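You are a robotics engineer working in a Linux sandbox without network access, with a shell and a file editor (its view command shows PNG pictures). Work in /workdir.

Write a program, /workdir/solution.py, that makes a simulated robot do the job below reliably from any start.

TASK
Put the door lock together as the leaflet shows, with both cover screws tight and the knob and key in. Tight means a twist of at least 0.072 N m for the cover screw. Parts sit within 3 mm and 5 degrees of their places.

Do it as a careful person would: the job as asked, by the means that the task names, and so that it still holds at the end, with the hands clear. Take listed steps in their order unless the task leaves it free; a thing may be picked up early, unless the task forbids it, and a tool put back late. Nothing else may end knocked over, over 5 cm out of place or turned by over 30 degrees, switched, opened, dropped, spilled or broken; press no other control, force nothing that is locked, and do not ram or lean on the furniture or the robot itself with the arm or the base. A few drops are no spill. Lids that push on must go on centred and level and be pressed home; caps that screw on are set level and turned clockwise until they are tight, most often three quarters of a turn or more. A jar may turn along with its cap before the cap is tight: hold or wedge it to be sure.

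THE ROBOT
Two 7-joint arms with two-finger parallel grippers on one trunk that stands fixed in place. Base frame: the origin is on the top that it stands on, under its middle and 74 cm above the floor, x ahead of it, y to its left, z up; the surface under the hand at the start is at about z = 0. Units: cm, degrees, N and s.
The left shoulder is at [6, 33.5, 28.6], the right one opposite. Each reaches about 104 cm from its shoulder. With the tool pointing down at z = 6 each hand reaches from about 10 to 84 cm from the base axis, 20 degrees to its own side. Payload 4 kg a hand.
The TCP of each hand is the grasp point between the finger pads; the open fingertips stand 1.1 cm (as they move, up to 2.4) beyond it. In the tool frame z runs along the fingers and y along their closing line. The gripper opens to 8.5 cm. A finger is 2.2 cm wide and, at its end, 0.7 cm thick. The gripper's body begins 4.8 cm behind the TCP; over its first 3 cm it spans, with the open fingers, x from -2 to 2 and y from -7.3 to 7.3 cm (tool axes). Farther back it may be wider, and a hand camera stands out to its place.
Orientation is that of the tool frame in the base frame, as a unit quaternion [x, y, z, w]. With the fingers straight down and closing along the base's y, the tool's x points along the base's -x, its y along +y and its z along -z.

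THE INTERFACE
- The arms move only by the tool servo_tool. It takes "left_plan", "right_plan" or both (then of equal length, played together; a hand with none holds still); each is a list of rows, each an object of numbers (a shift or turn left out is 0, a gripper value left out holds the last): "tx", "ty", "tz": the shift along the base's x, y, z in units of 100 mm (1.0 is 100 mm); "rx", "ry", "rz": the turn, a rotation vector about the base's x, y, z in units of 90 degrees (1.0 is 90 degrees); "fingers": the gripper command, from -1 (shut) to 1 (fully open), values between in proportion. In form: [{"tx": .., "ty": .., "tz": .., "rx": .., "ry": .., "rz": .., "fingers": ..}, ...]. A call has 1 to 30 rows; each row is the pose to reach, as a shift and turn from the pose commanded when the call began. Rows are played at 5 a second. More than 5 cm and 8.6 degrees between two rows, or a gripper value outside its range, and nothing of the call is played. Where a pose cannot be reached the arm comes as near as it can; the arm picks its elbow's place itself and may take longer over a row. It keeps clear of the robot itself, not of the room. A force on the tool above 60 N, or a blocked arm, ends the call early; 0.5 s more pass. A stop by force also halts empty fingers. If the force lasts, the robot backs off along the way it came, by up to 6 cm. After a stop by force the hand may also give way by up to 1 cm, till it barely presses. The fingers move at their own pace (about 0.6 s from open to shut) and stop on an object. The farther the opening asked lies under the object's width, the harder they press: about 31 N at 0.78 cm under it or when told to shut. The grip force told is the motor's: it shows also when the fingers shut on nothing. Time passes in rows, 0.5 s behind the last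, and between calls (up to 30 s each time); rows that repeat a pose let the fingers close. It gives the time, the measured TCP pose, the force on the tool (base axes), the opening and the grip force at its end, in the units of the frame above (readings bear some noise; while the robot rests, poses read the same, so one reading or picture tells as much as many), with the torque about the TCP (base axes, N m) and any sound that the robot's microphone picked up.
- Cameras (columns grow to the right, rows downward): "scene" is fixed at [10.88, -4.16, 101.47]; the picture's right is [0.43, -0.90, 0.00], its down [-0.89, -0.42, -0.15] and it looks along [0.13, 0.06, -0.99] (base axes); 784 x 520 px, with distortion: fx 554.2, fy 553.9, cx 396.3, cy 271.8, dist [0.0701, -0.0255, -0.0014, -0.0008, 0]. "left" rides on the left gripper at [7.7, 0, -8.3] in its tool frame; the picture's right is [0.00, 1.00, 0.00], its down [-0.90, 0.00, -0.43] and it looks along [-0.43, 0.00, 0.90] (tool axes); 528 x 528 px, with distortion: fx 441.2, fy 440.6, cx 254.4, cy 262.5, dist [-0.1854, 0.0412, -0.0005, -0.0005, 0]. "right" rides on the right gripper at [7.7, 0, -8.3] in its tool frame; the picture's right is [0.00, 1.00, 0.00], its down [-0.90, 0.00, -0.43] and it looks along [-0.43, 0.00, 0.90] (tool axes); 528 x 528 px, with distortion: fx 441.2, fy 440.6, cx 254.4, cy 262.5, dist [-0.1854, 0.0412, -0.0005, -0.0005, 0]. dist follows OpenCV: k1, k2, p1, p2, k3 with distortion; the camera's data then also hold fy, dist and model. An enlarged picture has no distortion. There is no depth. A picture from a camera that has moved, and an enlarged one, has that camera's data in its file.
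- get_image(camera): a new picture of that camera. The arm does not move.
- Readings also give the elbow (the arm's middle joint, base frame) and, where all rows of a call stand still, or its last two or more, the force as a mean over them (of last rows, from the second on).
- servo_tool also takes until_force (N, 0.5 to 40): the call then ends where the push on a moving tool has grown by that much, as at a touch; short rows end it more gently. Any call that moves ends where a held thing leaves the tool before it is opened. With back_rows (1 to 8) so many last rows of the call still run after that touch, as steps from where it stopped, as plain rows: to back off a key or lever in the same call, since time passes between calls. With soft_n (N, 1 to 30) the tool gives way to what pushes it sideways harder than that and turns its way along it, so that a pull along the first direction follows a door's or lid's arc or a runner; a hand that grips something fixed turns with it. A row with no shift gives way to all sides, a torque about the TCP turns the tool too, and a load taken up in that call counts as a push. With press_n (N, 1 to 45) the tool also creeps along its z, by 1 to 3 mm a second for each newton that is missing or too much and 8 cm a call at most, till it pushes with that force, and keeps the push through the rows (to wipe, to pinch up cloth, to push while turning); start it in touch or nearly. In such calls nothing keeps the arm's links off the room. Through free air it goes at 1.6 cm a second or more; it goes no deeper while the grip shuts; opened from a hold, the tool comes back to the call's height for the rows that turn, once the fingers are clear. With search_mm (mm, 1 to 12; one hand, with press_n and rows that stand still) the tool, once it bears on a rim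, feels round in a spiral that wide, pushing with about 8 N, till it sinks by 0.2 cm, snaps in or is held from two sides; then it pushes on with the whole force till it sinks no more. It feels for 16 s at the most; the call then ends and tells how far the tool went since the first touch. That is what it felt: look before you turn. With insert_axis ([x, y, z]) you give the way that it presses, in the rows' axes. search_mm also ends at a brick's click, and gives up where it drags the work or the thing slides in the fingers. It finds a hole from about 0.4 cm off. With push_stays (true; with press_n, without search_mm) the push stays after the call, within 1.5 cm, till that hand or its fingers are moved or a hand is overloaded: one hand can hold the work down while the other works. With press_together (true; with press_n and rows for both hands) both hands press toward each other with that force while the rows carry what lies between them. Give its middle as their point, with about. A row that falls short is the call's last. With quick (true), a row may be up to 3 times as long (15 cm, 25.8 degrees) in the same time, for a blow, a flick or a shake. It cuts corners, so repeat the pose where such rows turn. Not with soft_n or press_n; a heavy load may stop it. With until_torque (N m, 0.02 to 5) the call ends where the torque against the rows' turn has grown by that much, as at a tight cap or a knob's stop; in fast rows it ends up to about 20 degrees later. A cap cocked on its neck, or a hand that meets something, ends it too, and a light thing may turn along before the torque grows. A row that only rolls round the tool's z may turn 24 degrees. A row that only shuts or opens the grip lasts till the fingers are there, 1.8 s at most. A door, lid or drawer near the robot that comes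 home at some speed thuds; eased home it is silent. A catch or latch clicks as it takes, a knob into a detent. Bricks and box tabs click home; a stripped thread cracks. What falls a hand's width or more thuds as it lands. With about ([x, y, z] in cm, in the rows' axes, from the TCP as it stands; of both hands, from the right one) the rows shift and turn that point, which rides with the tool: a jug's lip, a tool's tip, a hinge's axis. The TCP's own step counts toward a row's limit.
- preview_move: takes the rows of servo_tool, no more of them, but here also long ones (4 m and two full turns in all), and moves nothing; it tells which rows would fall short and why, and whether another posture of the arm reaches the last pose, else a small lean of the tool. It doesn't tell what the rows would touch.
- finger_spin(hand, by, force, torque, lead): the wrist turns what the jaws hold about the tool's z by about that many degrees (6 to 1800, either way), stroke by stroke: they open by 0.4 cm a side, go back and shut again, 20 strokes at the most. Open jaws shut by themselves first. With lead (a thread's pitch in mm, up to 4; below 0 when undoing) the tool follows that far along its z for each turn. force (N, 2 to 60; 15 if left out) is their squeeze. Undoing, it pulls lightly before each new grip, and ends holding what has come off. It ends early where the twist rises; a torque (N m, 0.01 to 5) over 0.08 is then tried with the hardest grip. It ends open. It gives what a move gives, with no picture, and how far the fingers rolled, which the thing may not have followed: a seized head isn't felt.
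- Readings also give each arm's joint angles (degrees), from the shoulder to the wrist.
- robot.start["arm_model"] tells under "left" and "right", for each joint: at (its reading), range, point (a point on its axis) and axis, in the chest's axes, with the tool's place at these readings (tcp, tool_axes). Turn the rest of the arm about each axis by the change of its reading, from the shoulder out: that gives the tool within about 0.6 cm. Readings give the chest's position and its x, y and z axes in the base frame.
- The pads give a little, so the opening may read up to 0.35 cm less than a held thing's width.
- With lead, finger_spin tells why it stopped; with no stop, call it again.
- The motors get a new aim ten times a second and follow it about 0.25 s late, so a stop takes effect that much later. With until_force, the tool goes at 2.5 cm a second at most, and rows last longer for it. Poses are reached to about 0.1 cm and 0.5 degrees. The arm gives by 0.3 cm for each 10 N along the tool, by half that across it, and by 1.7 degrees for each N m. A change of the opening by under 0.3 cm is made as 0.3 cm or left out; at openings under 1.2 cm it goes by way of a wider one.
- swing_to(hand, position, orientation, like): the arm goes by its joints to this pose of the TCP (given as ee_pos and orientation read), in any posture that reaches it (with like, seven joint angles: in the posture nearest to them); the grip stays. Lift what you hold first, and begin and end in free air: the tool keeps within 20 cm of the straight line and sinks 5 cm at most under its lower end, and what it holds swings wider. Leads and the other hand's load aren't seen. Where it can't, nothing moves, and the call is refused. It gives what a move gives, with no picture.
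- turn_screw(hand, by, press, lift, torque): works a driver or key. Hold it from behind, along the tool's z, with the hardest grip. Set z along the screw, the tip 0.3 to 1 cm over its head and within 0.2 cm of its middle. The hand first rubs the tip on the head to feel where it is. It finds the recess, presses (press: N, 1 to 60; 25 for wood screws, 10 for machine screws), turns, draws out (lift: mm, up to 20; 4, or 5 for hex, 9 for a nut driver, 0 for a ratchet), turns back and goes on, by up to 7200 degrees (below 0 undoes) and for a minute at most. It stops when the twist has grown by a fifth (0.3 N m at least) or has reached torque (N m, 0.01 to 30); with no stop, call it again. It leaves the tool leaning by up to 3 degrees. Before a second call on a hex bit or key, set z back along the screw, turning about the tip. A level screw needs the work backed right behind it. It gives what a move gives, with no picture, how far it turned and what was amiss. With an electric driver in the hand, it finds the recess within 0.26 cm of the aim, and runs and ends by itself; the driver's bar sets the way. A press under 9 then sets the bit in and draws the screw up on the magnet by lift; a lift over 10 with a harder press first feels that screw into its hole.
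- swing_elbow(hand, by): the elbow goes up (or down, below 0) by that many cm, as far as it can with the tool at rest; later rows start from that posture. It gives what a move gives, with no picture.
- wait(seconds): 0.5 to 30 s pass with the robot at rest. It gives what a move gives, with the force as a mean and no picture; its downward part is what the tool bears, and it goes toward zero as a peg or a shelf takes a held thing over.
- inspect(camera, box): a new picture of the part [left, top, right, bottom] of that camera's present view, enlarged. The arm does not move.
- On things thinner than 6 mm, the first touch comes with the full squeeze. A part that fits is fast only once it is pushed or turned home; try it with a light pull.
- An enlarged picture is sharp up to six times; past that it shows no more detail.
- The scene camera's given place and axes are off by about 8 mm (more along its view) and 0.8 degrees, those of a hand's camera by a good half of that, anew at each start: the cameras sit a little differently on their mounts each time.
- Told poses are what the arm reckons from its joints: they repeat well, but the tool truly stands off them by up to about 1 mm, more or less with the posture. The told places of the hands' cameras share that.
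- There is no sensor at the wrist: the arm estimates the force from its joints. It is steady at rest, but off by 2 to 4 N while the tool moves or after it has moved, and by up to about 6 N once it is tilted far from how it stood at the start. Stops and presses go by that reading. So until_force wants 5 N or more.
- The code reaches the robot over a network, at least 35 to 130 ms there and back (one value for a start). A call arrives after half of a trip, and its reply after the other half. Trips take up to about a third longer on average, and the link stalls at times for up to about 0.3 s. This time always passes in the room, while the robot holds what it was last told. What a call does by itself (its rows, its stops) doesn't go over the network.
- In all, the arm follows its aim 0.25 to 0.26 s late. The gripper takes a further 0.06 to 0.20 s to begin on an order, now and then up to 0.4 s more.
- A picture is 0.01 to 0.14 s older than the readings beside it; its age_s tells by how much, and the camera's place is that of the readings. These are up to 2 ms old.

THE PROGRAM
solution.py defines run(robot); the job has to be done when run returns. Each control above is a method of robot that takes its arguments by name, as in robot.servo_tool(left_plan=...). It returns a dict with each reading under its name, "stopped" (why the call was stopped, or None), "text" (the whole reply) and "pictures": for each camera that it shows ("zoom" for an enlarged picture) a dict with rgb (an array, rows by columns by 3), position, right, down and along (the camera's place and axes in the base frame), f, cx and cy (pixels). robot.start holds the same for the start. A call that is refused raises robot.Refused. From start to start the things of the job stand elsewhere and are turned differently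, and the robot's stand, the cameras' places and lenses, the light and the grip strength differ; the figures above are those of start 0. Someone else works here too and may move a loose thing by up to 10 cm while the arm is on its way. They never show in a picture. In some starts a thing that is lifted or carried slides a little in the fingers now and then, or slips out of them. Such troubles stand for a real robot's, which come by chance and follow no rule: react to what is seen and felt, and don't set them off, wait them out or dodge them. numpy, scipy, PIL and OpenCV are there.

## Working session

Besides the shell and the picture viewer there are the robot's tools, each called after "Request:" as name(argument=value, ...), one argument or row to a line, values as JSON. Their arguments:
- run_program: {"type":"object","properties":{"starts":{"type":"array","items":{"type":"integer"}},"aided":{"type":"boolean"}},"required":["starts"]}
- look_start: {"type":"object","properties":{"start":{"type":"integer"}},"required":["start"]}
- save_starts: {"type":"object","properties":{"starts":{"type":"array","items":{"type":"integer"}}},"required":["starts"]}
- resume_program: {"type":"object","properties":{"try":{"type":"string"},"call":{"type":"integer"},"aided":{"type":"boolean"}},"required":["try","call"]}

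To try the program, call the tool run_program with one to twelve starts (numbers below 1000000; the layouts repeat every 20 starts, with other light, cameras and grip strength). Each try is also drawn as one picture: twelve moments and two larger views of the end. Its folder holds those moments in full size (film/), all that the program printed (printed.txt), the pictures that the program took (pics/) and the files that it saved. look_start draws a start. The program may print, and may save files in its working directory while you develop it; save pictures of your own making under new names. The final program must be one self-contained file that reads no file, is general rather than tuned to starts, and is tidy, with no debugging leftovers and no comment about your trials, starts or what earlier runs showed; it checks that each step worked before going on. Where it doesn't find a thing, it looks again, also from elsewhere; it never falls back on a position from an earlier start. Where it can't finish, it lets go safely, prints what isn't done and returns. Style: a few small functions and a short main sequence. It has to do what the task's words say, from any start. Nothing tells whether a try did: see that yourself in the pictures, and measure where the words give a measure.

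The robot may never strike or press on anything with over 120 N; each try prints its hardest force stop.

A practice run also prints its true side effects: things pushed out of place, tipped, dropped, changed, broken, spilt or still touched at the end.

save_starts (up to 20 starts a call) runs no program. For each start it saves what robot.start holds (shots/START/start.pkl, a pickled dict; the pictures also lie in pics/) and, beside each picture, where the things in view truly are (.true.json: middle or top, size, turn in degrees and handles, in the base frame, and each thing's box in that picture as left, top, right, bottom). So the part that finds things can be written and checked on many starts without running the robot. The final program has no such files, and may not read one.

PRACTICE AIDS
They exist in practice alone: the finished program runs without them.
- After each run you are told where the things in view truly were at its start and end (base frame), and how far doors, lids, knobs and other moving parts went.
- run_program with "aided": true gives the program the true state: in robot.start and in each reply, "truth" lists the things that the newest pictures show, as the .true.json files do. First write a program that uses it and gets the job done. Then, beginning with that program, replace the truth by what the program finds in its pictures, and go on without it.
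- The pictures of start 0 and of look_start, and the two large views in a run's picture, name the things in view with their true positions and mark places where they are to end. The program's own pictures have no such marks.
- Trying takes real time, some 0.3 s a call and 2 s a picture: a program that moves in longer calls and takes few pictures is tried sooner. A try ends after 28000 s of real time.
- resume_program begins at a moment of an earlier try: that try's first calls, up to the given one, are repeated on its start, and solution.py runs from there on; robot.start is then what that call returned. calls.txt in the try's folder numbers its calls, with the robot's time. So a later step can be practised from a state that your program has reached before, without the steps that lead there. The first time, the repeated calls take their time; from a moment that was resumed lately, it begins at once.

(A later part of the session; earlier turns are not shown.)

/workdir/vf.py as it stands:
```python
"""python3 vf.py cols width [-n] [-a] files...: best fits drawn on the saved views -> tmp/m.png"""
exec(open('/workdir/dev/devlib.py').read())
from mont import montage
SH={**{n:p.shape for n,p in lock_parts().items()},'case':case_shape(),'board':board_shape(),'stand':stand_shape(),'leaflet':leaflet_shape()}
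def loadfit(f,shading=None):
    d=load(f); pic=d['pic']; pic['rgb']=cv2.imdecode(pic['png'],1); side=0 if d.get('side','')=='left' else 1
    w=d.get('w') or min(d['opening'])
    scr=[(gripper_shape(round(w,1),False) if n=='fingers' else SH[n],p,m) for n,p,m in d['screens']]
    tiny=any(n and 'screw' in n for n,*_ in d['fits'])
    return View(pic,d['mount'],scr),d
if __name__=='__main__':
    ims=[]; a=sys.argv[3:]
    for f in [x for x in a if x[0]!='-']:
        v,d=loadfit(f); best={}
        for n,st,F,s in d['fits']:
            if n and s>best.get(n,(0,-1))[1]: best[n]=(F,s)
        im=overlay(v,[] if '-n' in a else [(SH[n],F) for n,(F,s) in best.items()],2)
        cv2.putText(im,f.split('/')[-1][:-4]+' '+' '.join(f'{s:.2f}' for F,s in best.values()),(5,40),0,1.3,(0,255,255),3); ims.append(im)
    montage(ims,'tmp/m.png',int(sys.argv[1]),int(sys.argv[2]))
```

Request:
run_program(
  starts=[5,13,14,4,2,0,1,3],
  aided=true,
)

```text
start 5: the program ran to its end; ended at 967 s after 607 calls; force stops 0; side effects: none; picture: runs/037_start5/film.png
truly, at the start (base frame, cm): dead bolt middle [14.1, -8.7, 0.9], turned -175.0 degrees; lock lever middle [26.0, 26.2, 2.0], turned -90.0 degrees; lock lever middle [32.2, 26.2, 2.0], turned -90.0 degrees; lock lever middle [38.4, 26.2, 2.0], turned -90.0 degrees; latch follower middle [51.4, 12.1, 2.2], turned -148.0 degrees; spring latch middle [46.1, 12.6, 1.9], turned 95.0 degrees; lock cover middle [28.0, -26.0, 2.9], turned -90.0 degrees; door knob middle [49.0, -18.8, 4.8], turned 97.0 degrees; door key middle [47.7, -2.5, 4.8], turned -90.0 degrees; cover screw middle [48.7, -23.2, 1.3], turned -14.0 degrees; cover screw middle [38.9, -29.3, 1.3], turned -79.0 degrees; electric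 cross screwdriver middle [46.9, -31.5, 16.9], turned -90.0 degrees; way bar (green end pushed in: it drives in; red: o middle [46.4, -31.5, 11.8], slid to 0.5 (shut -0.5, open 0.5); electric cross screwdriver shaft middle [47.0, -31.5, 6.5], turned to -0.0 degrees (shut 0.0, open 360.0); tool block middle [47.0, -31.5, 4.5], turned -90.0 degrees; cross screwdriver middle [34.0, -41.5, 2.5], turned 0.0 degrees
truly, at the end (base frame, cm): dead bolt middle [31.7, -2.4, 2.3], turned -91.0 degrees; lock lever middle [31.6, -4.8, 2.6], turned -91.0 degrees; spring latch middle [36.5, -4.3, 2.3], turned -91.0 degrees; lock cover middle [34.0, -6.5, 4.0], turned -91.0 degrees; door knob middle [36.3, -9.2, 5.2], turned -92.0 degrees; door key middle [34.3, -4.7, 4.7], turned -92.0 degrees; cover screw middle [30.9, -12.2, 2.8], turned -154.0 degrees; cover screw middle [34.1, -2.0, 2.8], turned -30.0 degrees; orange gym shorts middle [49.5, -64.1, 4.1], its own corners (two of the hem, then the upper outer ends) [[53.2, -66.3, 0.6], [52.4, -58.1, 0.6], [52.0, -56.6, 3.2], [60.6, -65.2, 1.9]], the middle of its top edge [50.9, -57.1, 7.6], 17% lying open; washing tub middle [48.5, -62.5, 5.0], turned -90.0 degrees; cross screwdriver middle [34.0, -41.5, 2.5], turned 0.0 degrees; electric cross screwdriver middle [46.6, -31.4, 16.9], turned -90.0 degrees; way bar (green end pushed in: it drives in; red: o middle [46.3, -31.4, 11.8], slid to 0.5 (shut -0.5, open 0.5)
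truly, parts that move: way bar (green end pushed in: it drives in; red: o slides from -5 (shut) to 5 (open) mm: 5 at the start, 5 to 5 on the way, 5 at the end; electric cross screwdriver shaft turns from 0 (shut) to 360 (open) degrees: -0 at the start, -4570 to -0 on the way, -4570 at the end
all done

start 13: the program ran to its end; ended at 1280 s after 512 calls; force stops 0; side effects: none; picture: runs/037_start13/film.png
truly, at the start (base frame, cm): dead bolt middle [14.1, 11.6, 1.3], turned -92.0 degrees; lock lever middle [21.0, 31.2, 2.0], turned -90.0 degrees; lock lever middle [27.2, 31.2, 2.0], turned -90.0 degrees; lock lever middle [33.4, 31.2, 2.0], turned -90.0 degrees; latch follower middle [28.9, 21.9, 2.2], turned 171.0 degrees; spring latch middle [27.8, 37.1, 1.9], turned 179.0 degrees; lock cover middle [23.0, -21.0, 2.9], turned -90.0 degrees; door knob middle [40.9, -10.3, 4.8], turned -47.0 degrees; door key middle [42.7, 2.5, 4.8], turned -90.0 degrees; cover screw middle [36.1, -25.3, 1.3], turned 79.0 degrees; cover screw middle [44.1, -19.2, 1.3], turned -9.0 degrees; electric cross screwdriver middle [41.9, -26.5, 16.9], turned -90.0 degrees; way bar (green end pushed in: it drives in; red: o middle [41.4, -26.5, 11.8], slid to 0.5 (shut -0.5, open 0.5); tool block middle [42.0, -26.5, 4.5], turned -90.0 degrees; lock leaflet middle [59.0, -1.4, 13.3], turned -90.0 degrees; lock work board middle [31.5, -1.5, 2.3], turned -90.0 degrees
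truly, at the end (base frame, cm): dead bolt middle [26.6, 2.6, 2.3], turned -91.0 degrees; latch follower middle [31.3, -4.3, 2.3], turned -91.0 degrees; spring latch middle [31.4, 0.8, 2.3], turned -91.0 degrees; lock cover middle [28.9, -1.5, 4.0], turned -91.0 degrees; door knob middle [40.9, -10.3, 4.8], turned -47.0 degrees; door key middle [42.7, 2.5, 4.8], turned -90.0 degrees; cover screw middle [36.1, -25.3, 1.3], turned 79.0 degrees; cover screw middle [44.1, -19.2, 1.3], turned -9.0 degrees; electric cross screwdriver middle [41.9, -26.4, 16.9], turned -90.0 degrees; way bar (green end pushed in: it drives in; red: o middle [41.4, -26.4, 11.8], slid to 0.5 (shut -0.5, open 0.5); tool block middle [42.0, -26.5, 4.5], turned -90.0 degrees; cross screwdriver middle [29.0, -36.5, 2.5], turned 0.0 degrees; lock case middle [29.0, -1.6, 2.5], turned -91.0 degrees; washing tub middle [43.5, -57.5, 5.0], turned -90.0 degrees; lock work board middle [31.5, -1.5, 2.3], turned -90.0 degrees; lock leaflet middle [59.0, -1.4, 13.3], turned -90.0 degrees
truly, parts that move: way bar (green end pushed in: it drives in; red: o slides from -5 (shut) to 5 (open) mm: 5 at the start, 5 to 5 on the way, 5 at the end; electric cross screwdriver shaft turns from 0 (shut) to 360 (open) degrees: -0 at the start, -0 to -0 on the way, -0 at the end
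unfinished screw1 Unfinished('the screw 1 could not be picked up')

start 14: the program ran to its end; ended at 956 s after 404 calls; force stops 0; side effects: none; picture: runs/037_start14/film.png
truly, at the start (base frame, cm): dead bolt middle [19.0, 1.3, 1.6], turned 66.0 degrees; lock lever middle [26.0, 16.2, 2.0], turned -90.0 degrees; lock lever middle [32.2, 16.2, 2.0], turned -90.0 degrees; lock lever middle [38.4, 16.2, 2.0], turned -90.0 degrees; latch follower middle [34.8, 7.3, 2.2], turned -46.0 degrees; spring latch middle [47.5, 3.5, 1.9], turned -90.0 degrees; lock cover middle [28.0, -36.0, 2.9], turned -90.0 degrees; door knob middle [46.7, -25.8, 4.8], turned 77.0 degrees; door key middle [47.7, -12.5, 4.8], turned -90.0 degrees; cover screw middle [51.6, -15.0, 1.3], turned 2.0 degrees; cover screw middle [53.2, -4.7, 0.3], turned 35.0 degrees; electric cross screwdriver middle [46.9, -41.5, 16.9], turned -90.0 degrees; way bar (green end pushed in: it drives in; red: o middle [46.4, -41.5, 11.8], slid to 0.5 (shut -0.5, open 0.5); lock leaflet middle [64.3, -19.4, 13.3], turned -90.0 degrees; electric cross screwdriver shaft middle [47.0, -41.5, 6.5], turned to 0.0 degrees (shut 0.0, open 360.0); tool block middle [47.0, -41.5, 4.5], turned -90.0 degrees
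truly, at the end (base frame, cm): dead bolt middle [31.6, -12.3, 2.3], turned -90.0 degrees; latch follower middle [36.4, -19.2, 2.3], turned -89.0 degrees; spring latch middle [36.4, -14.3, 2.3], turned -90.0 degrees; lock cover middle [34.0, -16.5, 4.0], turned -90.0 degrees; door knob middle [46.7, -25.8, 4.8], turned 77.0 degrees; door key middle [47.7, -12.5, 4.8], turned -90.0 degrees; cover screw middle [51.6, -15.0, 1.3], turned 2.0 degrees; cover screw middle [53.2, -4.7, 0.3], turned 35.0 degrees; cross screwdriver middle [34.0, -51.5, 2.5], turned 0.0 degrees; electric cross screwdriver middle [46.9, -41.5, 16.9], turned -90.0 degrees; lock leaflet middle [64.3, -19.4, 13.3], turned -90.0 degrees; way bar (green end pushed in: it drives in; red: o middle [46.4, -41.5, 11.8], slid to 0.5 (shut -0.5, open 0.5); washing tub middle [48.5, -72.5, 5.0], turned -90.0 degrees; orange gym shorts middle [49.5, -74.1, 4.1], its own corners (two of the hem, then the upper outer ends) [[53.2, -76.3, 0.6], [52.4, -68.1, 0.6], [52.0, -66.6, 3.2], [60.6, -75.2, 1.9]], the middle of its top edge [50.9, -67.1, 7.6], 17% lying open; electric cross screwdriver shaft middle [47.0, -41.5, 6.5], turned to 0.2 degrees (shut 0.0, open 360.0); lock work board middle [36.5, -16.5, 2.3], turned -90.0 degrees
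truly, parts that move: way bar (green end pushed in: it drives in; red: o slides from -5 (shut) to 5 (open) mm: 5 at the start, 5 to 5 on the way, 5 at the end; electric cross screwdriver shaft turns from 0 (shut) to 360 (open) degrees: 0 at the start, 0 to 0.2 on the way, 0.2 at the end
unfinished screw1 Unfinished('the screw 1 could not be picked up')

start 4: the program ran to its end; ended at 794 s after 478 calls; force stops 0; side effects: none; picture: runs/037_start4/film.png
truly, at the start (base frame, cm): dead bolt middle [13.7, -3.7, 1.6], turned 35.0 degrees; lock lever middle [21.0, 21.2, 2.0], turned -90.0 degrees; lock lever middle [27.2, 21.2, 2.0], turned -90.0 degrees; lock lever middle [33.4, 21.2, 2.0], turned -90.0 degrees; latch follower middle [35.6, 26.6, 2.2], turned -135.0 degrees; spring latch middle [41.0, 13.0, 1.9], turned -99.0 degrees; lock cover middle [23.0, -31.0, 2.9], turned -90.0 degrees; door knob middle [42.5, -16.0, 5.1], turned -90.0 degrees; door key middle [42.7, -7.5, 4.8], turned -90.0 degrees; cover screw middle [35.7, -37.8, 1.3], turned 44.0 degrees; cover screw middle [45.4, -20.7, 1.3], turned -50.0 degrees; electric cross screwdriver middle [41.9, -36.5, 16.9], turned -90.0 degrees; way bar (green end pushed in: it drives in; red: o middle [41.4, -36.5, 11.8], slid to 0.5 (shut -0.5, open 0.5); tool block middle [42.0, -36.5, 4.5], turned -90.0 degrees; lock leaflet middle [58.7, -11.5, 13.3], turned -90.0 degrees; lock work board middle [31.5, -11.5, 2.3], turned -90.0 degrees
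truly, at the end (base frame, cm): dead bolt middle [26.7, -7.4, 2.3], turned -91.0 degrees; lock lever middle [26.6, -9.8, 2.6], turned -91.0 degrees; latch follower middle [31.4, -14.3, 2.3], turned -91.0 degrees; spring latch middle [31.5, -9.2, 2.3], turned -91.0 degrees; lock cover middle [29.0, -11.5, 4.0], turned -91.0 degrees; door knob middle [31.4, -14.3, 5.2], turned -91.0 degrees; door key middle [29.3, -9.7, 4.7], turned -92.0 degrees; cover screw middle [29.1, -7.0, 2.8], turned 1.0 degrees; washing tub middle [43.5, -67.5, 5.0], turned -90.0 degrees; orange gym shorts middle [44.5, -69.1, 4.1], its own corners (two of the hem, then the upper outer ends) [[48.2, -71.3, 0.6], [47.4, -63.1, 0.6], [47.0, -61.6, 3.2], [55.6, -70.2, 1.9]], the middle of its top edge [45.9, -62.1, 7.6], 17% lying open; cross screwdriver middle [29.0, -46.5, 2.5], turned 0.0 degrees; electric cross screwdriver middle [41.8, -36.3, 16.9], turned -127.0 degrees; way bar (green end pushed in: it drives in; red: o middle [41.5, -36.1, 11.8], slid to 0.5 (shut -0.5, open 0.5); tool block middle [42.0, -36.6, 4.5], turned -90.0 degrees
truly, parts that move: way bar (green end pushed in: it drives in; red: o slides from -5 (shut) to 5 (open) mm: 5 at the start, 5 to 5 on the way, 5 at the end; electric cross screwdriver shaft turns from 0 (shut) to 360 (open) degrees: -0 at the start, -4630 to -0 on the way, -4630 at the end
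all done

start 2: the program ran to its end; ended at 818 s after 484 calls; force stops 0; side effects: none; picture: runs/037_start2/film.png
truly, at the start (base frame, cm): dead bolt middle [25.6, 14.7, 1.9], turned -130.0 degrees; lock lever middle [26.0, 31.2, 2.0], turned -90.0 degrees; lock lever middle [32.2, 31.2, 2.0], turned -90.0 degrees; lock lever middle [38.4, 31.2, 2.0], turned -90.0 degrees; latch follower middle [47.8, 29.4, 2.2], turned -110.0 degrees; spring latch middle [47.5, 18.5, 1.9], turned -90.0 degrees; lock cover middle [28.0, -21.0, 2.9], turned -90.0 degrees; door knob middle [36.8, 14.1, 4.8], turned 166.0 degrees; door key middle [47.7, 2.5, 4.8], turned -90.0 degrees; cover screw middle [51.2, -11.6, 1.3], turned 86.0 degrees; cover screw middle [47.9, -11.9, 1.3], turned -117.0 degrees; electric cross screwdriver middle [46.9, -26.5, 16.9], turned -90.0 degrees; way bar (green end pushed in: it drives in; red: o middle [46.4, -26.5, 11.8], slid to 0.5 (shut -0.5, open 0.5); lock case middle [34.0, -1.5, 2.5], turned -90.0 degrees; lock work board middle [36.5, -1.5, 2.3], turned -90.0 degrees; electric cross screwdriver shaft middle [47.0, -26.5, 6.5], turned to 0.0 degrees (shut 0.0, open 360.0)
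truly, at the end (base frame, cm): dead bolt middle [31.7, 2.6, 2.3], turned -91.0 degrees; lock lever middle [31.7, 0.2, 2.6], turned -91.0 degrees; spring latch middle [36.5, 0.8, 2.3], turned -91.0 degrees; lock cover middle [34.1, -1.5, 4.0], turned -91.0 degrees; door knob middle [36.4, -4.2, 5.1], turned 179.0 degrees; door key middle [34.4, 0.3, 4.7], turned -93.0 degrees; cover screw middle [30.9, -7.2, 2.8], turned 80.0 degrees; cover screw middle [34.1, 3.0, 2.8], turned 115.0 degrees; orange gym shorts middle [49.5, -59.1, 4.1], its own corners (two of the hem, then the upper outer ends) [[53.2, -61.3, 0.6], [52.4, -53.1, 0.6], [52.0, -51.6, 3.2], [60.6, -60.2, 1.9]], the middle of its top edge [50.9, -52.1, 7.6], 17% lying open; washing tub middle [48.5, -57.5, 5.0], turned -90.0 degrees; cross screwdriver middle [34.0, -36.5, 2.5], turned 0.0 degrees
truly, parts that move: way bar (green end pushed in: it drives in; red: o slides from -5 (shut) to 5 (open) mm: 5 at the start, 5 to 5 on the way, 5 at the end; electric cross screwdriver shaft turns from 0 (shut) to 360 (open) degrees: 0 at the start, -4606.9 to 0 on the way, -4606.9 at the end
all done

start 0: the program ran to its end; ended at 726 s after 440 calls; force stops 0; side effects: none; picture: runs/037_start0/film.png
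truly, at the start (base frame, cm): dead bolt middle [18.0, 10.4, 1.5], turned 49.0 degrees; lock lever middle [26.0, 26.2, 2.0], turned -90.0 degrees; lock lever middle [32.2, 26.2, 2.0], turned -90.0 degrees; lock lever middle [38.4, 26.2, 2.0], turned -90.0 degrees; latch follower middle [42.3, 14.5, 2.2], turned -79.0 degrees; spring latch middle [47.5, 13.5, 1.9], turned -90.0 degrees; lock cover middle [28.0, -26.0, 2.9], turned -90.0 degrees; door knob middle [47.5, -11.0, 5.1], turned -90.0 degrees; door key middle [47.7, -2.5, 4.8], turned -90.0 degrees; cover screw middle [41.4, -15.6, 1.3], turned 35.0 degrees; cover screw middle [45.8, -21.2, 1.3], turned 51.0 degrees; electric cross screwdriver middle [46.9, -31.5, 16.9], turned -90.0 degrees; way bar (green end pushed in: it drives in; red: o middle [46.4, -31.5, 11.8], slid to 0.5 (shut -0.5, open 0.5); electric cross screwdriver shaft middle [47.0, -31.5, 6.5], turned to -0.0 degrees (shut 0.0, open 360.0); tool block middle [47.0, -31.5, 4.5], turned -90.0 degrees; lock leaflet middle [63.7, -6.5, 13.3], turned -90.0 degrees
truly, at the end (base frame, cm): dead bolt middle [31.7, -2.4, 2.3], turned -91.0 degrees; lock lever middle [31.7, -4.8, 2.6], turned -91.0 degrees; spring latch middle [36.5, -4.2, 2.3], turned -91.0 degrees; lock cover middle [33.9, -6.5, 4.0], turned -91.0 degrees; door knob middle [36.3, -9.3, 5.2], turned 90.0 degrees; door key middle [34.3, -4.7, 4.7], turned -91.0 degrees; cover screw middle [34.1, -2.0, 2.8], turned -29.0 degrees; cover screw middle [30.9, -12.2, 2.8], turned 135.0 degrees; orange gym shorts middle [49.5, -64.1, 4.1], its own corners (two of the hem, then the upper outer ends) [[53.2, -66.3, 0.6], [52.4, -58.1, 0.6], [52.0, -56.6, 3.2], [60.6, -65.2, 1.9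]], the middle of its top edge [50.9, -57.1, 7.6], 17% lying open; washing tub middle [48.5, -62.5, 5.0], turned -90.0 degrees; cross screwdriver middle [34.0, -41.5, 2.5], turned 0.0 degrees; electric cross screwdriver middle [46.8, -31.4, 16.9], turned -90.0 degrees; way bar (green end pushed in: it drives in; red: o middle [46.3, -31.4, 11.8], slid to 0.5 (shut -0.5, open 0.5)
truly, parts that move: way bar (green end pushed in: it drives in; red: o slides from -5 (shut) to 5 (open) mm: 5 at the start, 5 to 5 on the way, 5 at the end; electric cross screwdriver shaft turns from 0 (shut) to 360 (open) degrees: -0 at the start, -4642 to 0.2 on the way, -4642 at the end
all done

start 1: the program ran to its end; ended at 790 s after 458 calls; force stops 0; side effects: none; picture: runs/037_start1/film.png
truly, at the start (base frame, cm): dead bolt middle [10.8, 6.6, 1.3], turned -140.0 degrees; lock lever middle [21.0, 26.2, 2.0], turned -90.0 degrees; lock lever middle [27.2, 26.2, 2.0], turned -90.0 degrees; lock lever middle [33.4, 26.2, 2.0], turned -90.0 degrees; latch follower middle [39.1, 15.2, 2.2], turned -91.0 degrees; spring latch middle [42.4, 26.9, 1.9], turned 130.0 degrees; lock cover middle [23.0, -26.0, 2.9], turned -90.0 degrees; door knob middle [42.5, -11.0, 5.1], turned -90.0 degrees; door key middle [42.7, -2.5, 4.8], turned -90.0 degrees; cover screw middle [44.0, -20.7, 1.3], turned -30.0 degrees; cover screw middle [34.6, 5.0, 1.3], turned -85.0 degrees; electric cross screwdriver middle [41.9, -31.5, 16.9], turned -90.0 degrees; way bar (green end pushed in: it drives in; red: o middle [41.4, -31.5, 11.8], slid to 0.5 (shut -0.5, open 0.5); lock leaflet middle [58.7, -6.5, 13.3], turned -90.0 degrees; electric cross screwdriver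 shaft middle [42.0, -31.5, 6.5], turned to -0.0 degrees (shut 0.0, open 360.0); tool block middle [42.0, -31.5, 4.5], turned -90.0 degrees
truly, at the end (base frame, cm): dead bolt middle [26.7, -2.4, 2.3], turned -91.0 degrees; lock lever middle [26.6, -4.9, 2.6], turned -90.0 degrees; spring latch middle [31.5, -4.3, 2.3], turned -91.0 degrees; lock cover middle [29.1, -6.6, 4.0], turned -91.0 degrees; door knob middle [31.4, -9.2, 5.2], turned 89.0 degrees; door key middle [29.4, -4.8, 4.7], turned -91.0 degrees; cover screw middle [29.1, -2.0, 2.8], turned 124.0 degrees; orange gym shorts middle [44.5, -64.1, 4.1], its own corners (two of the hem, then the upper outer ends) [[48.2, -66.3, 0.6], [47.4, -58.1, 0.6], [47.0, -56.6, 3.2], [55.6, -65.2, 1.9]], the middle of its top edge [45.9, -57.1, 7.6], 17% lying open; washing tub middle [43.5, -62.5, 5.0], turned -90.0 degrees; cross screwdriver middle [29.0, -41.5, 2.5], turned 0.0 degrees; electric cross screwdriver middle [41.6, -31.7, 16.9], turned -90.0 degrees; way bar (green end pushed in: it drives in; red: o middle [41.3, -31.6, 11.8], slid to 0.5 (shut -0.5, open 0.5)
truly, parts that move: way bar (green end pushed in: it drives in; red: o slides from -5 (shut) to 5 (open) mm: 5 at the start, 5 to 5 on the way, 5 at the end; electric cross screwdriver shaft turns from 0 (shut) to 360 (open) degrees: -0 at the start, -4661.1 to -0 on the way, -4661.1 at the end
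all done

start 3: the program ran to its end; ended at 853 s after 546 calls; force stops 0; side effects: none; picture: runs/037_start3/film.png
truly, at the start (base frame, cm): dead bolt middle [16.0, -9.1, 0.9], turned -104.0 degrees; lock lever middle [26.0, 26.2, 2.0], turned -90.0 degrees; lock lever middle [32.2, 26.2, 2.0], turned -90.0 degrees; lock lever middle [38.4, 26.2, 2.0], turned -90.0 degrees; latch follower middle [36.7, 16.6, 2.2], turned -86.0 degrees; spring latch middle [45.1, 15.0, 1.9], turned -64.0 degrees; lock cover middle [28.0, -26.0, 2.9], turned -90.0 degrees; door knob middle [44.8, -14.9, 4.8], turned -108.0 degrees; door key middle [47.7, -2.5, 4.8], turned -90.0 degrees; cover screw middle [42.5, -20.5, 1.3], turned 40.0 degrees; cover screw middle [50.4, -18.1, 1.3], turned 30.0 degrees; electric cross screwdriver middle [46.9, -31.5, 16.9], turned -90.0 degrees; way bar (green end pushed in: it drives in; red: o middle [46.4, -31.5, 11.8], slid to 0.5 (shut -0.5, open 0.5); tool block middle [47.0, -31.5, 4.5], turned -90.0 degrees; cross screwdriver middle [34.0, -41.5, 2.5], turned 0.0 degrees; lock case middle [34.0, -6.5, 2.5], turned -90.0 degrees
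truly, at the end (base frame, cm): dead bolt middle [31.7, -2.3, 2.3], turned -91.0 degrees; lock lever middle [31.6, -4.8, 2.6], turned -91.0 degrees; spring latch middle [36.5, -4.2, 2.3], turned -91.0 degrees; lock cover middle [34.0, -6.5, 4.0], turned -91.0 degrees; door knob middle [36.3, -9.3, 5.2], turned 179.0 degrees; door key middle [34.2, -4.6, 4.7], turned -90.0 degrees; cover screw middle [34.1, -2.0, 2.8], turned -29.0 degrees; cover screw middle [30.9, -12.2, 2.8], turned -179.0 degrees; orange gym shorts middle [49.5, -64.1, 4.1], its own corners (two of the hem, then the upper outer ends) [[53.2, -66.3, 0.6], [52.4, -58.1, 0.6], [52.0, -56.6, 3.2], [60.6, -65.2, 1.9]], the middle of its top edge [50.9, -57.1, 7.6], 17% lying open; washing tub middle [48.5, -62.5, 5.0], turned -90.0 degrees; cross screwdriver middle [34.0, -41.5, 2.5], turned 0.0 degrees; electric cross screwdriver middle [46.7, -31.4, 16.9], turned -90.0 degrees; way bar (green end pushed in: it drives in; red: o middle [46.3, -31.5, 11.8], slid to 0.5 (shut -0.5, open 0.5)
truly, parts that move: way bar (green end pushed in: it drives in; red: o slides from -5 (shut) to 5 (open) mm: 5 at the start, 5 to 5 on the way, 5 at the end; electric cross screwdriver shaft turns from 0 (shut) to 360 (open) degrees: -0 at the start, -4594.6 to -0 on the way, -4594.6 at the end
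all done
```

```bash
cd /workdir && python3 sm.py runs/037_*; grep -A40 "===== screw2" runs/037_start4/log.txt | grep -v " reg " | cut -c1-160 | tail -22
```

```text
037_start0 436 fin:N7 dea lev1 lev2 lev3 fol lat cov:s1 scr1:p2s2l1 scr2 tig kno key:s1
037_start1 454 fin:N17 dea:p2 lev1 lev2 lev3 fol lat cov scr1:l1 scr2:p2s7 tig kno key:s1
037_start13 512 fin:N27 dea:f1 lev1:p4f2D3N3 lev2 lev3:p2D1 fol:s10 lat:s3l1 cov:s1 FAIL scr1:N2
037_start14 404 fin:N16 dea:s1 lev1 lev2 lev3 fol lat cov FAIL scr1:f1N1
037_start2 480 fin:N12 dea:s7 lev1 lev2 lev3 fol lat:s1 cov:s1 scr1:p2s1l1 scr2:p2 tig kno key
037_start3 542 fin:N5 dea lev1 lev2 lev3 fol:s1 lat cov scr1:p2l1 scr2:p4s4l2 tig kno:s1 key
037_start4 474 fin:N14 dea lev1 lev2 lev3 fol lat:s1 cov scr1:p2s4 scr2:p2f1s1N1 tig kno key
037_start5 603 fin:N17 dea lev1 lev2 lev3 fol lat cov scr1:p4s6l1 scr2:p3s12l1N2 tig kno key:s1
[393] measure 0.89 0.89 hand -0.12 0.06 0.01 | -0.1 0.1 0.2  off -12.88 29.41 3.43 | -0.4 -0.2 60.3 w 4.19
[395]   STOP turn_screw the twist has grown
[395] driver True the twist has grown click
[397] measure 0.91 0.91 hand 0.02 -0.01 -0.02 | -0.1 -0.0 -0.1  off -12.97 29.46 2.20 | 0.0 -0.7 62.6 w 4.19
[402] measure 0.91 0.91 hand 0.04 -0.06 0.00 | -0.2 -0.1 -0.1  off -15.98 19.24 4.84 | -0.2 -0.4 60.3 w 4.19
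[405] measure 0.89 0.89 hand 0.02 -0.04 0.04 | -0.1 -0.1 0.1  off -15.98 19.15 3.37 | 0.0 0.1 60.4 w 4.19
[407]   STOP turn_screw the twist has grown
[407] driver True the twist has grown click
[409] measure 0.92 0.92 hand 0.00 0.00 0.00 | 0.0 -0.0 -0.1  off -15.96 19.15 2.19 | -0.2 -0.4 61.3 w 4.19
[413] measure 0.90 0.90 hand -0.01 0.04 -0.04 | 0.0 0.0 0.1  off 0.67 0.06 8.04 | -1.9 -0.6 53.9 w 4.19
[415] measure 0.93 0.93 hand 0.02 -0.00 0.01 | 0.0 0.0 -0.1  off 0.69 0.14 6.70 | -1.9 -0.6 53.3 w 4.19
[418] creep 6.57 True left [0.   0.03 0.12] F [ 0.5 -0.2  0.3]
[419] measure 0.92 0.92 hand -0.13 0.04 0.04 | 0.1 0.4 0.1  off 0.67 0.06 0.21 | -2.1 -0.2 53.5 w 4.19
[421] ===== tightening t 712.7
[421] PLAN knob 13.57 -4.42 0.33 | -0.0 0.0 8.0 -> [ 2.4 -2.7] right hold 0 [106.7 -10.    6.4   1.1]
[425] examine knob r 0.91 0.87 13.54 -4.10 0.38 | 0.0 -0.0 -0.0 0.91
[427] examine knob r 0.74 0.82 13.59 -4.14 0.34 | 0.0 -0.0 5.7 0.74
[429] creep 3.50 True left [ 0.02 -0.01  0.02] F [ 0.4 -1.7  0.9]
[430] shut 4.64 19.9
[430] pick True w [3.01, 4.64]
[433] measure 0.72 0.77 hand -0.08 0.06 0.05 | 0.0 0.2 0.0  off -2.58 16.68 3.53 | -0.0 0.3 29.8 w 4.64
[438] measure 0.77 0.76 hand -0.01 0.00 0.00 | 0.2 -0.3 0.0  off 0.09 -0.07 4.96 | 0.1 -0.0 90.3 w 4.64
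```

```bash
cd /workdir && for s in 13 14; do echo == $s; grep "screw" runs/037_start$s/log.txt | grep -v " NO" | cut -c1-150 | head -24; grep -A30 "===== cover" runs/037_start$s/log.txt | grep -v examine | cut -c1-200 | head -14; done
```

```text
== 13
[76] examine screw 1 r 0.72 6.32 -23.16 0.16 | 27.5 79.4 -31.2 0.78
[77] examine screw 2 r 0.73 15.57 -18.77 0.16 | -76.3 55.0 86.7 0.78
[472] examine screw 1 r 0.59 6.45 -23.09 0.17 | 27.1 79.5 -30.7 0.75
[476] examine screw 1 r 0.81 6.49 -23.02 0.17 | 27.8 79.3 -31.5 0.83
[480] examine screw 1 r 0.54 0.54 6.48 -23.07 0.17 | 22.5 80.5 -25.5 0.66
[484] examine screw 1 r 0.54 0.54 6.57 -22.96 0.17 | 28.5 79.1 -32.4 0.70
[488] examine screw 1 r 0.62 6.48 -23.13 0.17 | 26.5 79.6 -30.0 0.75
[492] examine screw 1 r 0.64 6.50 -23.05 0.17 | 27.5 79.4 -31.2 0.76
[496] examine screw 1 r 0.84 6.48 -23.00 0.17 | 27.8 79.3 -31.5 0.85
[500] examine screw 1 r 0.50 0.50 6.39 -23.18 0.17 | 25.3 79.9 -28.7 0.66
[504] examine screw 1 r 0.62 6.52 -22.99 0.17 | 27.8 79.3 -31.6 0.74
[508] examine screw 1 r 0.62 6.48 -23.12 0.17 | 26.4 79.6 -30.0 0.75
[512] examine screw 1 r 0.69 6.50 -23.04 0.17 | 28.0 79.2 -31.8 0.79
[512] unfinished screw1 Unfinished('the screw 1 could not be picked up')
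[463] ===== cover t 941.1
[463] PLAN screw 1 6.32 -23.16 0.16 | 27.5 79.4 -31.2 -> NONE
[472] PLAN screw 1 6.45 -23.09 0.17 | 27.1 79.5 -30.7 -> NONE
[476] PLAN screw 1 6.49 -23.02 0.17 | 27.8 79.3 -31.5 -> NONE
[483]  reg  0.00 0.00 -0.00 | -0.0 -0.0 0.0
[484] PLAN screw 1 6.57 -22.96 0.17 | 28.5 79.1 -32.4 -> NONE
[488] PLAN screw 1 6.48 -23.13 0.17 | 26.5 79.6 -30.0 -> NONE
[492] PLAN screw 1 6.50 -23.05 0.17 | 27.5 79.4 -31.2 -> NONE
[496] PLAN screw 1 6.48 -23.00 0.17 | 27.8 79.3 -31.5 -> NONE
[503]  reg  0.00 0.00 -0.00 | -0.0 -0.0 0.0
[504] PLAN screw 1 6.52 -22.99 0.17 | 27.8 79.3 -31.6 -> NONE
[508] PLAN screw 1 6.48 -23.12 0.17 | 26.4 79.6 -30.0 -> NONE
[512] PLAN screw 1 6.50 -23.04 0.17 | 28.0 79.2 -31.8 -> NONE
[512] unfinished screw1 Unfinished('the screw 1 could not be picked up')
== 14
[70] examine screw 1 l 0.78 19.29 10.89 -0.84 | -68.0 61.2 77.2 0.76
[94] examine screw 2 r 0.71 18.10 2.50 0.16 | 80.8 51.3 -91.8 0.78
[281] PLAN screw 1 19.29 10.89 -0.84 | -68.0 61.2 77.2 -> [11.7 22.3] left hold 2 [366.1 -30.    2.8   4.9]
[289] examine screw 1 l 0.57 0.57 19.41 10.79 -0.84 | -68.4 60.9 77.7 0.58
[310] examine screw 1 l 0.77 19.31 10.88 -0.83 | -69.4 60.2 78.8 0.75
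[325] examine screw 1 l 0.80 19.34 10.88 -0.83 | -69.4 60.2 78.9 0.76
[329] examine screw 1 l 0.79 19.35 10.90 -0.83 | -69.4 60.2 78.9 0.76
[337] examine screw 1 r 0.60 0.61 19.49 10.57 -0.82 | -65.5 62.8 74.5 0.65
[341] examine screw 1 r 0.77 0.44 19.40 10.72 -0.82 | -68.7 60.7 78.1 0.67
[357] examine screw 1 l 0.78 19.34 10.89 -0.83 | -69.0 60.4 78.4 0.75
[372] examine screw 1 l 0.76 19.33 10.87 -0.83 | -69.3 60.2 78.8 0.74
[376] examine screw 1 l 0.83 19.32 10.91 -0.83 | -69.2 60.3 78.6 0.77
[384] examine screw 1 r 0.61 0.61 19.41 10.66 -0.82 | -68.7 60.7 78.1 0.68
[388] examine screw 1 r 0.73 0.51 19.38 10.70 -0.82 | -68.5 60.8 77.9 0.63
[404] examine screw 1 l 0.81 19.36 10.90 -0.83 | -69.3 60.2 78.8 0.77
[404] unfinished screw1 Unfinished('the screw 1 could not be picked up')
[281] ===== cover t 438.1
[281] PLAN screw 1 19.29 10.89 -0.84 | -68.0 61.2 77.2 -> [11.7 22.3] left hold 2 [366.1 -30.    2.8   4.9]
[291] pick False w [2.79, 3.09]
[310] PLAN screw 1 19.31 10.88 -0.83 | -69.4 60.2 78.8 -> NONE
[325] PLAN screw 1 19.34 10.88 -0.83 | -69.4 60.2 78.9 -> NONE
[329] PLAN screw 1 19.35 10.90 -0.83 | -69.4 60.2 78.9 -> NONE
[340]  reg  0.00 0.00 0.00 | -0.0 0.0 -0.0
[341] PLAN screw 1 19.40 10.72 -0.82 | -68.7 60.7 78.1 -> NONE
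[357] PLAN screw 1 19.34 10.89 -0.83 | -69.0 60.4 78.4 -> NONE
[372] PLAN screw 1 19.33 10.87 -0.83 | -69.3 60.2 78.8 -> NONE
[376] PLAN screw 1 19.32 10.91 -0.83 | -69.2 60.3 78.6 -> NONE
[387]  reg  0.00 0.00 0.00 | -0.0 0.0 -0.0
[388] PLAN screw 1 19.38 10.70 -0.82 | -68.5 60.8 77.9 -> NONE
[404] PLAN screw 1 19.36 10.90 -0.83 | -69.3 60.2 78.8 -> NONE
```

```bash
cd /workdir && grep -A9 "===== cover" runs/037_start14/log.txt | cut -c1-170; grep -E "driver" runs/037_start4/log.txt | cut -c1-170 | head -5;  grep -A42 "===== cover" runs/037_start4/log.txt | grep -E "PLAN|pick|STOP|travel|creep" | cut -c1-170 | head -12; python3 vf.py 3 600 runs/037_start14/fits/289_ex0.pkl runs/037_start14/fits/291_ex0.pkl runs/037_start14/fits/341_ex0.pkl
```

```text
[281] ===== cover t 438.1
[281] PLAN screw 1 19.29 10.89 -0.84 | -68.0 61.2 77.2 -> [11.7 22.3] left hold 2 [366.1 -30.    2.8   4.9]
[289] examine screw 1 l 0.57 0.57 19.41 10.79 -0.84 | -68.4 60.9 77.7 0.58
[291] examine screw 1 l 0.59 0.48 19.41 10.79 -0.84 | -68.4 60.9 77.7 NO
[291] pick False w [2.79, 3.09]
[310] examine screw 1 l 0.77 19.31 10.88 -0.83 | -69.4 60.2 78.8 0.75
[310] PLAN screw 1 19.31 10.88 -0.83 | -69.4 60.2 78.8 -> NONE
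[325] examine screw 1 l 0.80 19.34 10.88 -0.83 | -69.4 60.2 78.9 0.76
[325] PLAN screw 1 19.34 10.88 -0.83 | -69.4 60.2 78.9 -> NONE
[329] examine screw 1 l 0.79 19.35 10.90 -0.83 | -69.4 60.2 78.9 0.76
[376] PLAN driver 13.00 -25.00 0.60 | 0.0 -0.0 0.0 -> [ 13. -25.] right hold 0 [179.7   0.    5.8   1.5]
[381] examine driver r 0.11 (4: 0.80) 0.80 13.21 -25.14 0.78 | -1.8 -0.4 52.8 0.80
[383] examine driver r 0.39 (4: 0.86) 0.86 13.26 -25.10 0.71 | -2.0 -0.5 52.5 0.86
[395] driver True the twist has grown click
[407] driver True the twist has grown click
[263] PLAN screw 1 16.22 -10.16 0.16 | -50.2 71.4 57.0 -> [11.7 22.3] right hold 2 [140.1   0.    3.8   3.7]
[275]   STOP servo_tool stopped in row 8 (right hand): the force on the tool changed by as much as was asked; the 
[275] creep 1.86 False left [-0.   -0.    0.25] F [ 0.9 -0.2  0.1]
[276] pick True w [3.01, 2.27]
[279]   STOP servo_tool stopped in row 7 (right hand): the force on the tool changed by as much as was asked; the 
[279] creep 1.64 False left [-0.01  0.01  0.28] F [ 1.6 -2.3  1.9]
[281] PLAN screw 1 11.73 22.28 0.20 | -93.5 38.7 106.2 -> [0.  4.5] right hold 0 [134.8  49.7   2.5   1.6]
[290]   STOP servo_tool stopped in row 8 (right hand): the force on the tool changed by as much as was asked; the 
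[290] creep 1.97 False left [-0.    0.01  0.3 ] F [ 0.5  1.3 -1.4]
[291] pick True w [3.01, 0.9]
[294] travel r [28.6 -5.3  8.8] err 0.10 0.4 [ 39  54 -46  97  45  84  -4] drift 46
[298] travel r [28.7 -5.2  8.8] err 0.05 0.2 [ 37  54 -48  96  44  86   1] drift 47
```

View /workdir/tmp/m.png

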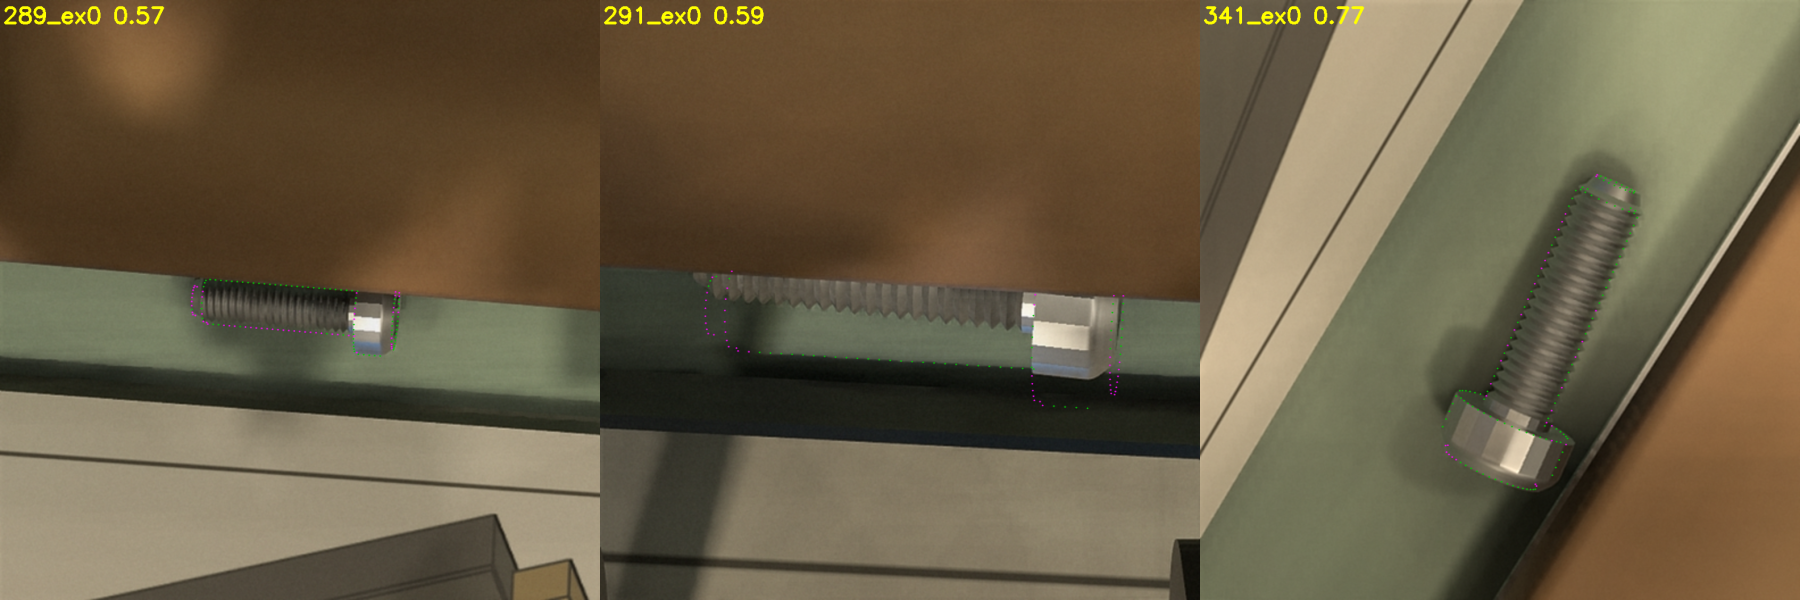

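```bash
cd /workdir && grep -A120 "===== screw1" runs/037_start4/log.txt | grep -E "PLAN|pick|STOP|travel|creep|REFUS|PREVIEW|examine" | cut -c1-190 | head -16; grep -n "swing" runs/037_start4/calls.txt | tail -8 | cut -c1-200
```

```text
[313] PLAN screw 2 6.51 -25.20 0.16 | 52.8 70.1 -60.0 -> [-0. 23.] left hold 2 [ -4.3 -30.    3.1   5.9]
[321] examine screw 2 l 0.81 6.55 -25.22 0.16 | 51.9 70.6 -59.0 0.82
[323] examine screw 2 l 0.15 0.12 6.55 -25.22 0.16 | 51.9 70.6 -59.0 NO
[323] pick False w [3.01, 1.31]
[332] examine screw 2 r 0.68 1.92 -20.44 0.17 | 51.8 70.6 -58.9 0.79
[332] PLAN screw 2 1.92 -20.44 0.17 | 51.8 70.6 -58.9 -> [11.7 22.3] right hold 1 [262.2 -20.    2.8   4. ]
[336] examine screw 2 r 0.76 1.93 -20.50 0.17 | 52.1 70.5 -59.2 0.80
[338] examine screw 2 r 0.82 1.89 -20.48 0.17 | 51.3 70.8 -58.3 0.82
[340]   STOP servo_tool stopped in row 8 (right hand): the force on the tool changed by as much as was asked; the 
[340] creep 1.91 False left [0.1  0.03 0.29] F [1.1 0.6 1.9]
[341] pick True w [3.01, 0.96]
[345] creep 1.70 True left [0.01 0.03 0.28] F [ 0.4 -0.7  5.1]
[347] PLAN screw 2 11.74 22.29 0.21 | -93.3 38.8 106.1 -> [-3.  -5.8] right hold 0 [134.6  49.7   2.5   1.6]
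[352] examine screw 2 r 0.78 11.66 22.10 0.21 | -91.9 40.4 104.5 0.86
[354] examine screw 2 r 0.79 11.66 22.06 0.21 | -92.8 39.3 105.6 0.85
[356] creep 2.02 True left [0.05 0.03 0.27] F [-0.4 -0.3  2.8]
325:325 528.7 s swing_to
328:328 534.3 s swing_to
333:333 554.0 s swing_to
349:349 583.9 s swing_to
378:378 616.2 s swing_to
422:422 721.3 s swing_to
451:451 758.2 s swing_to
476:476 791.8 s swing_to
```

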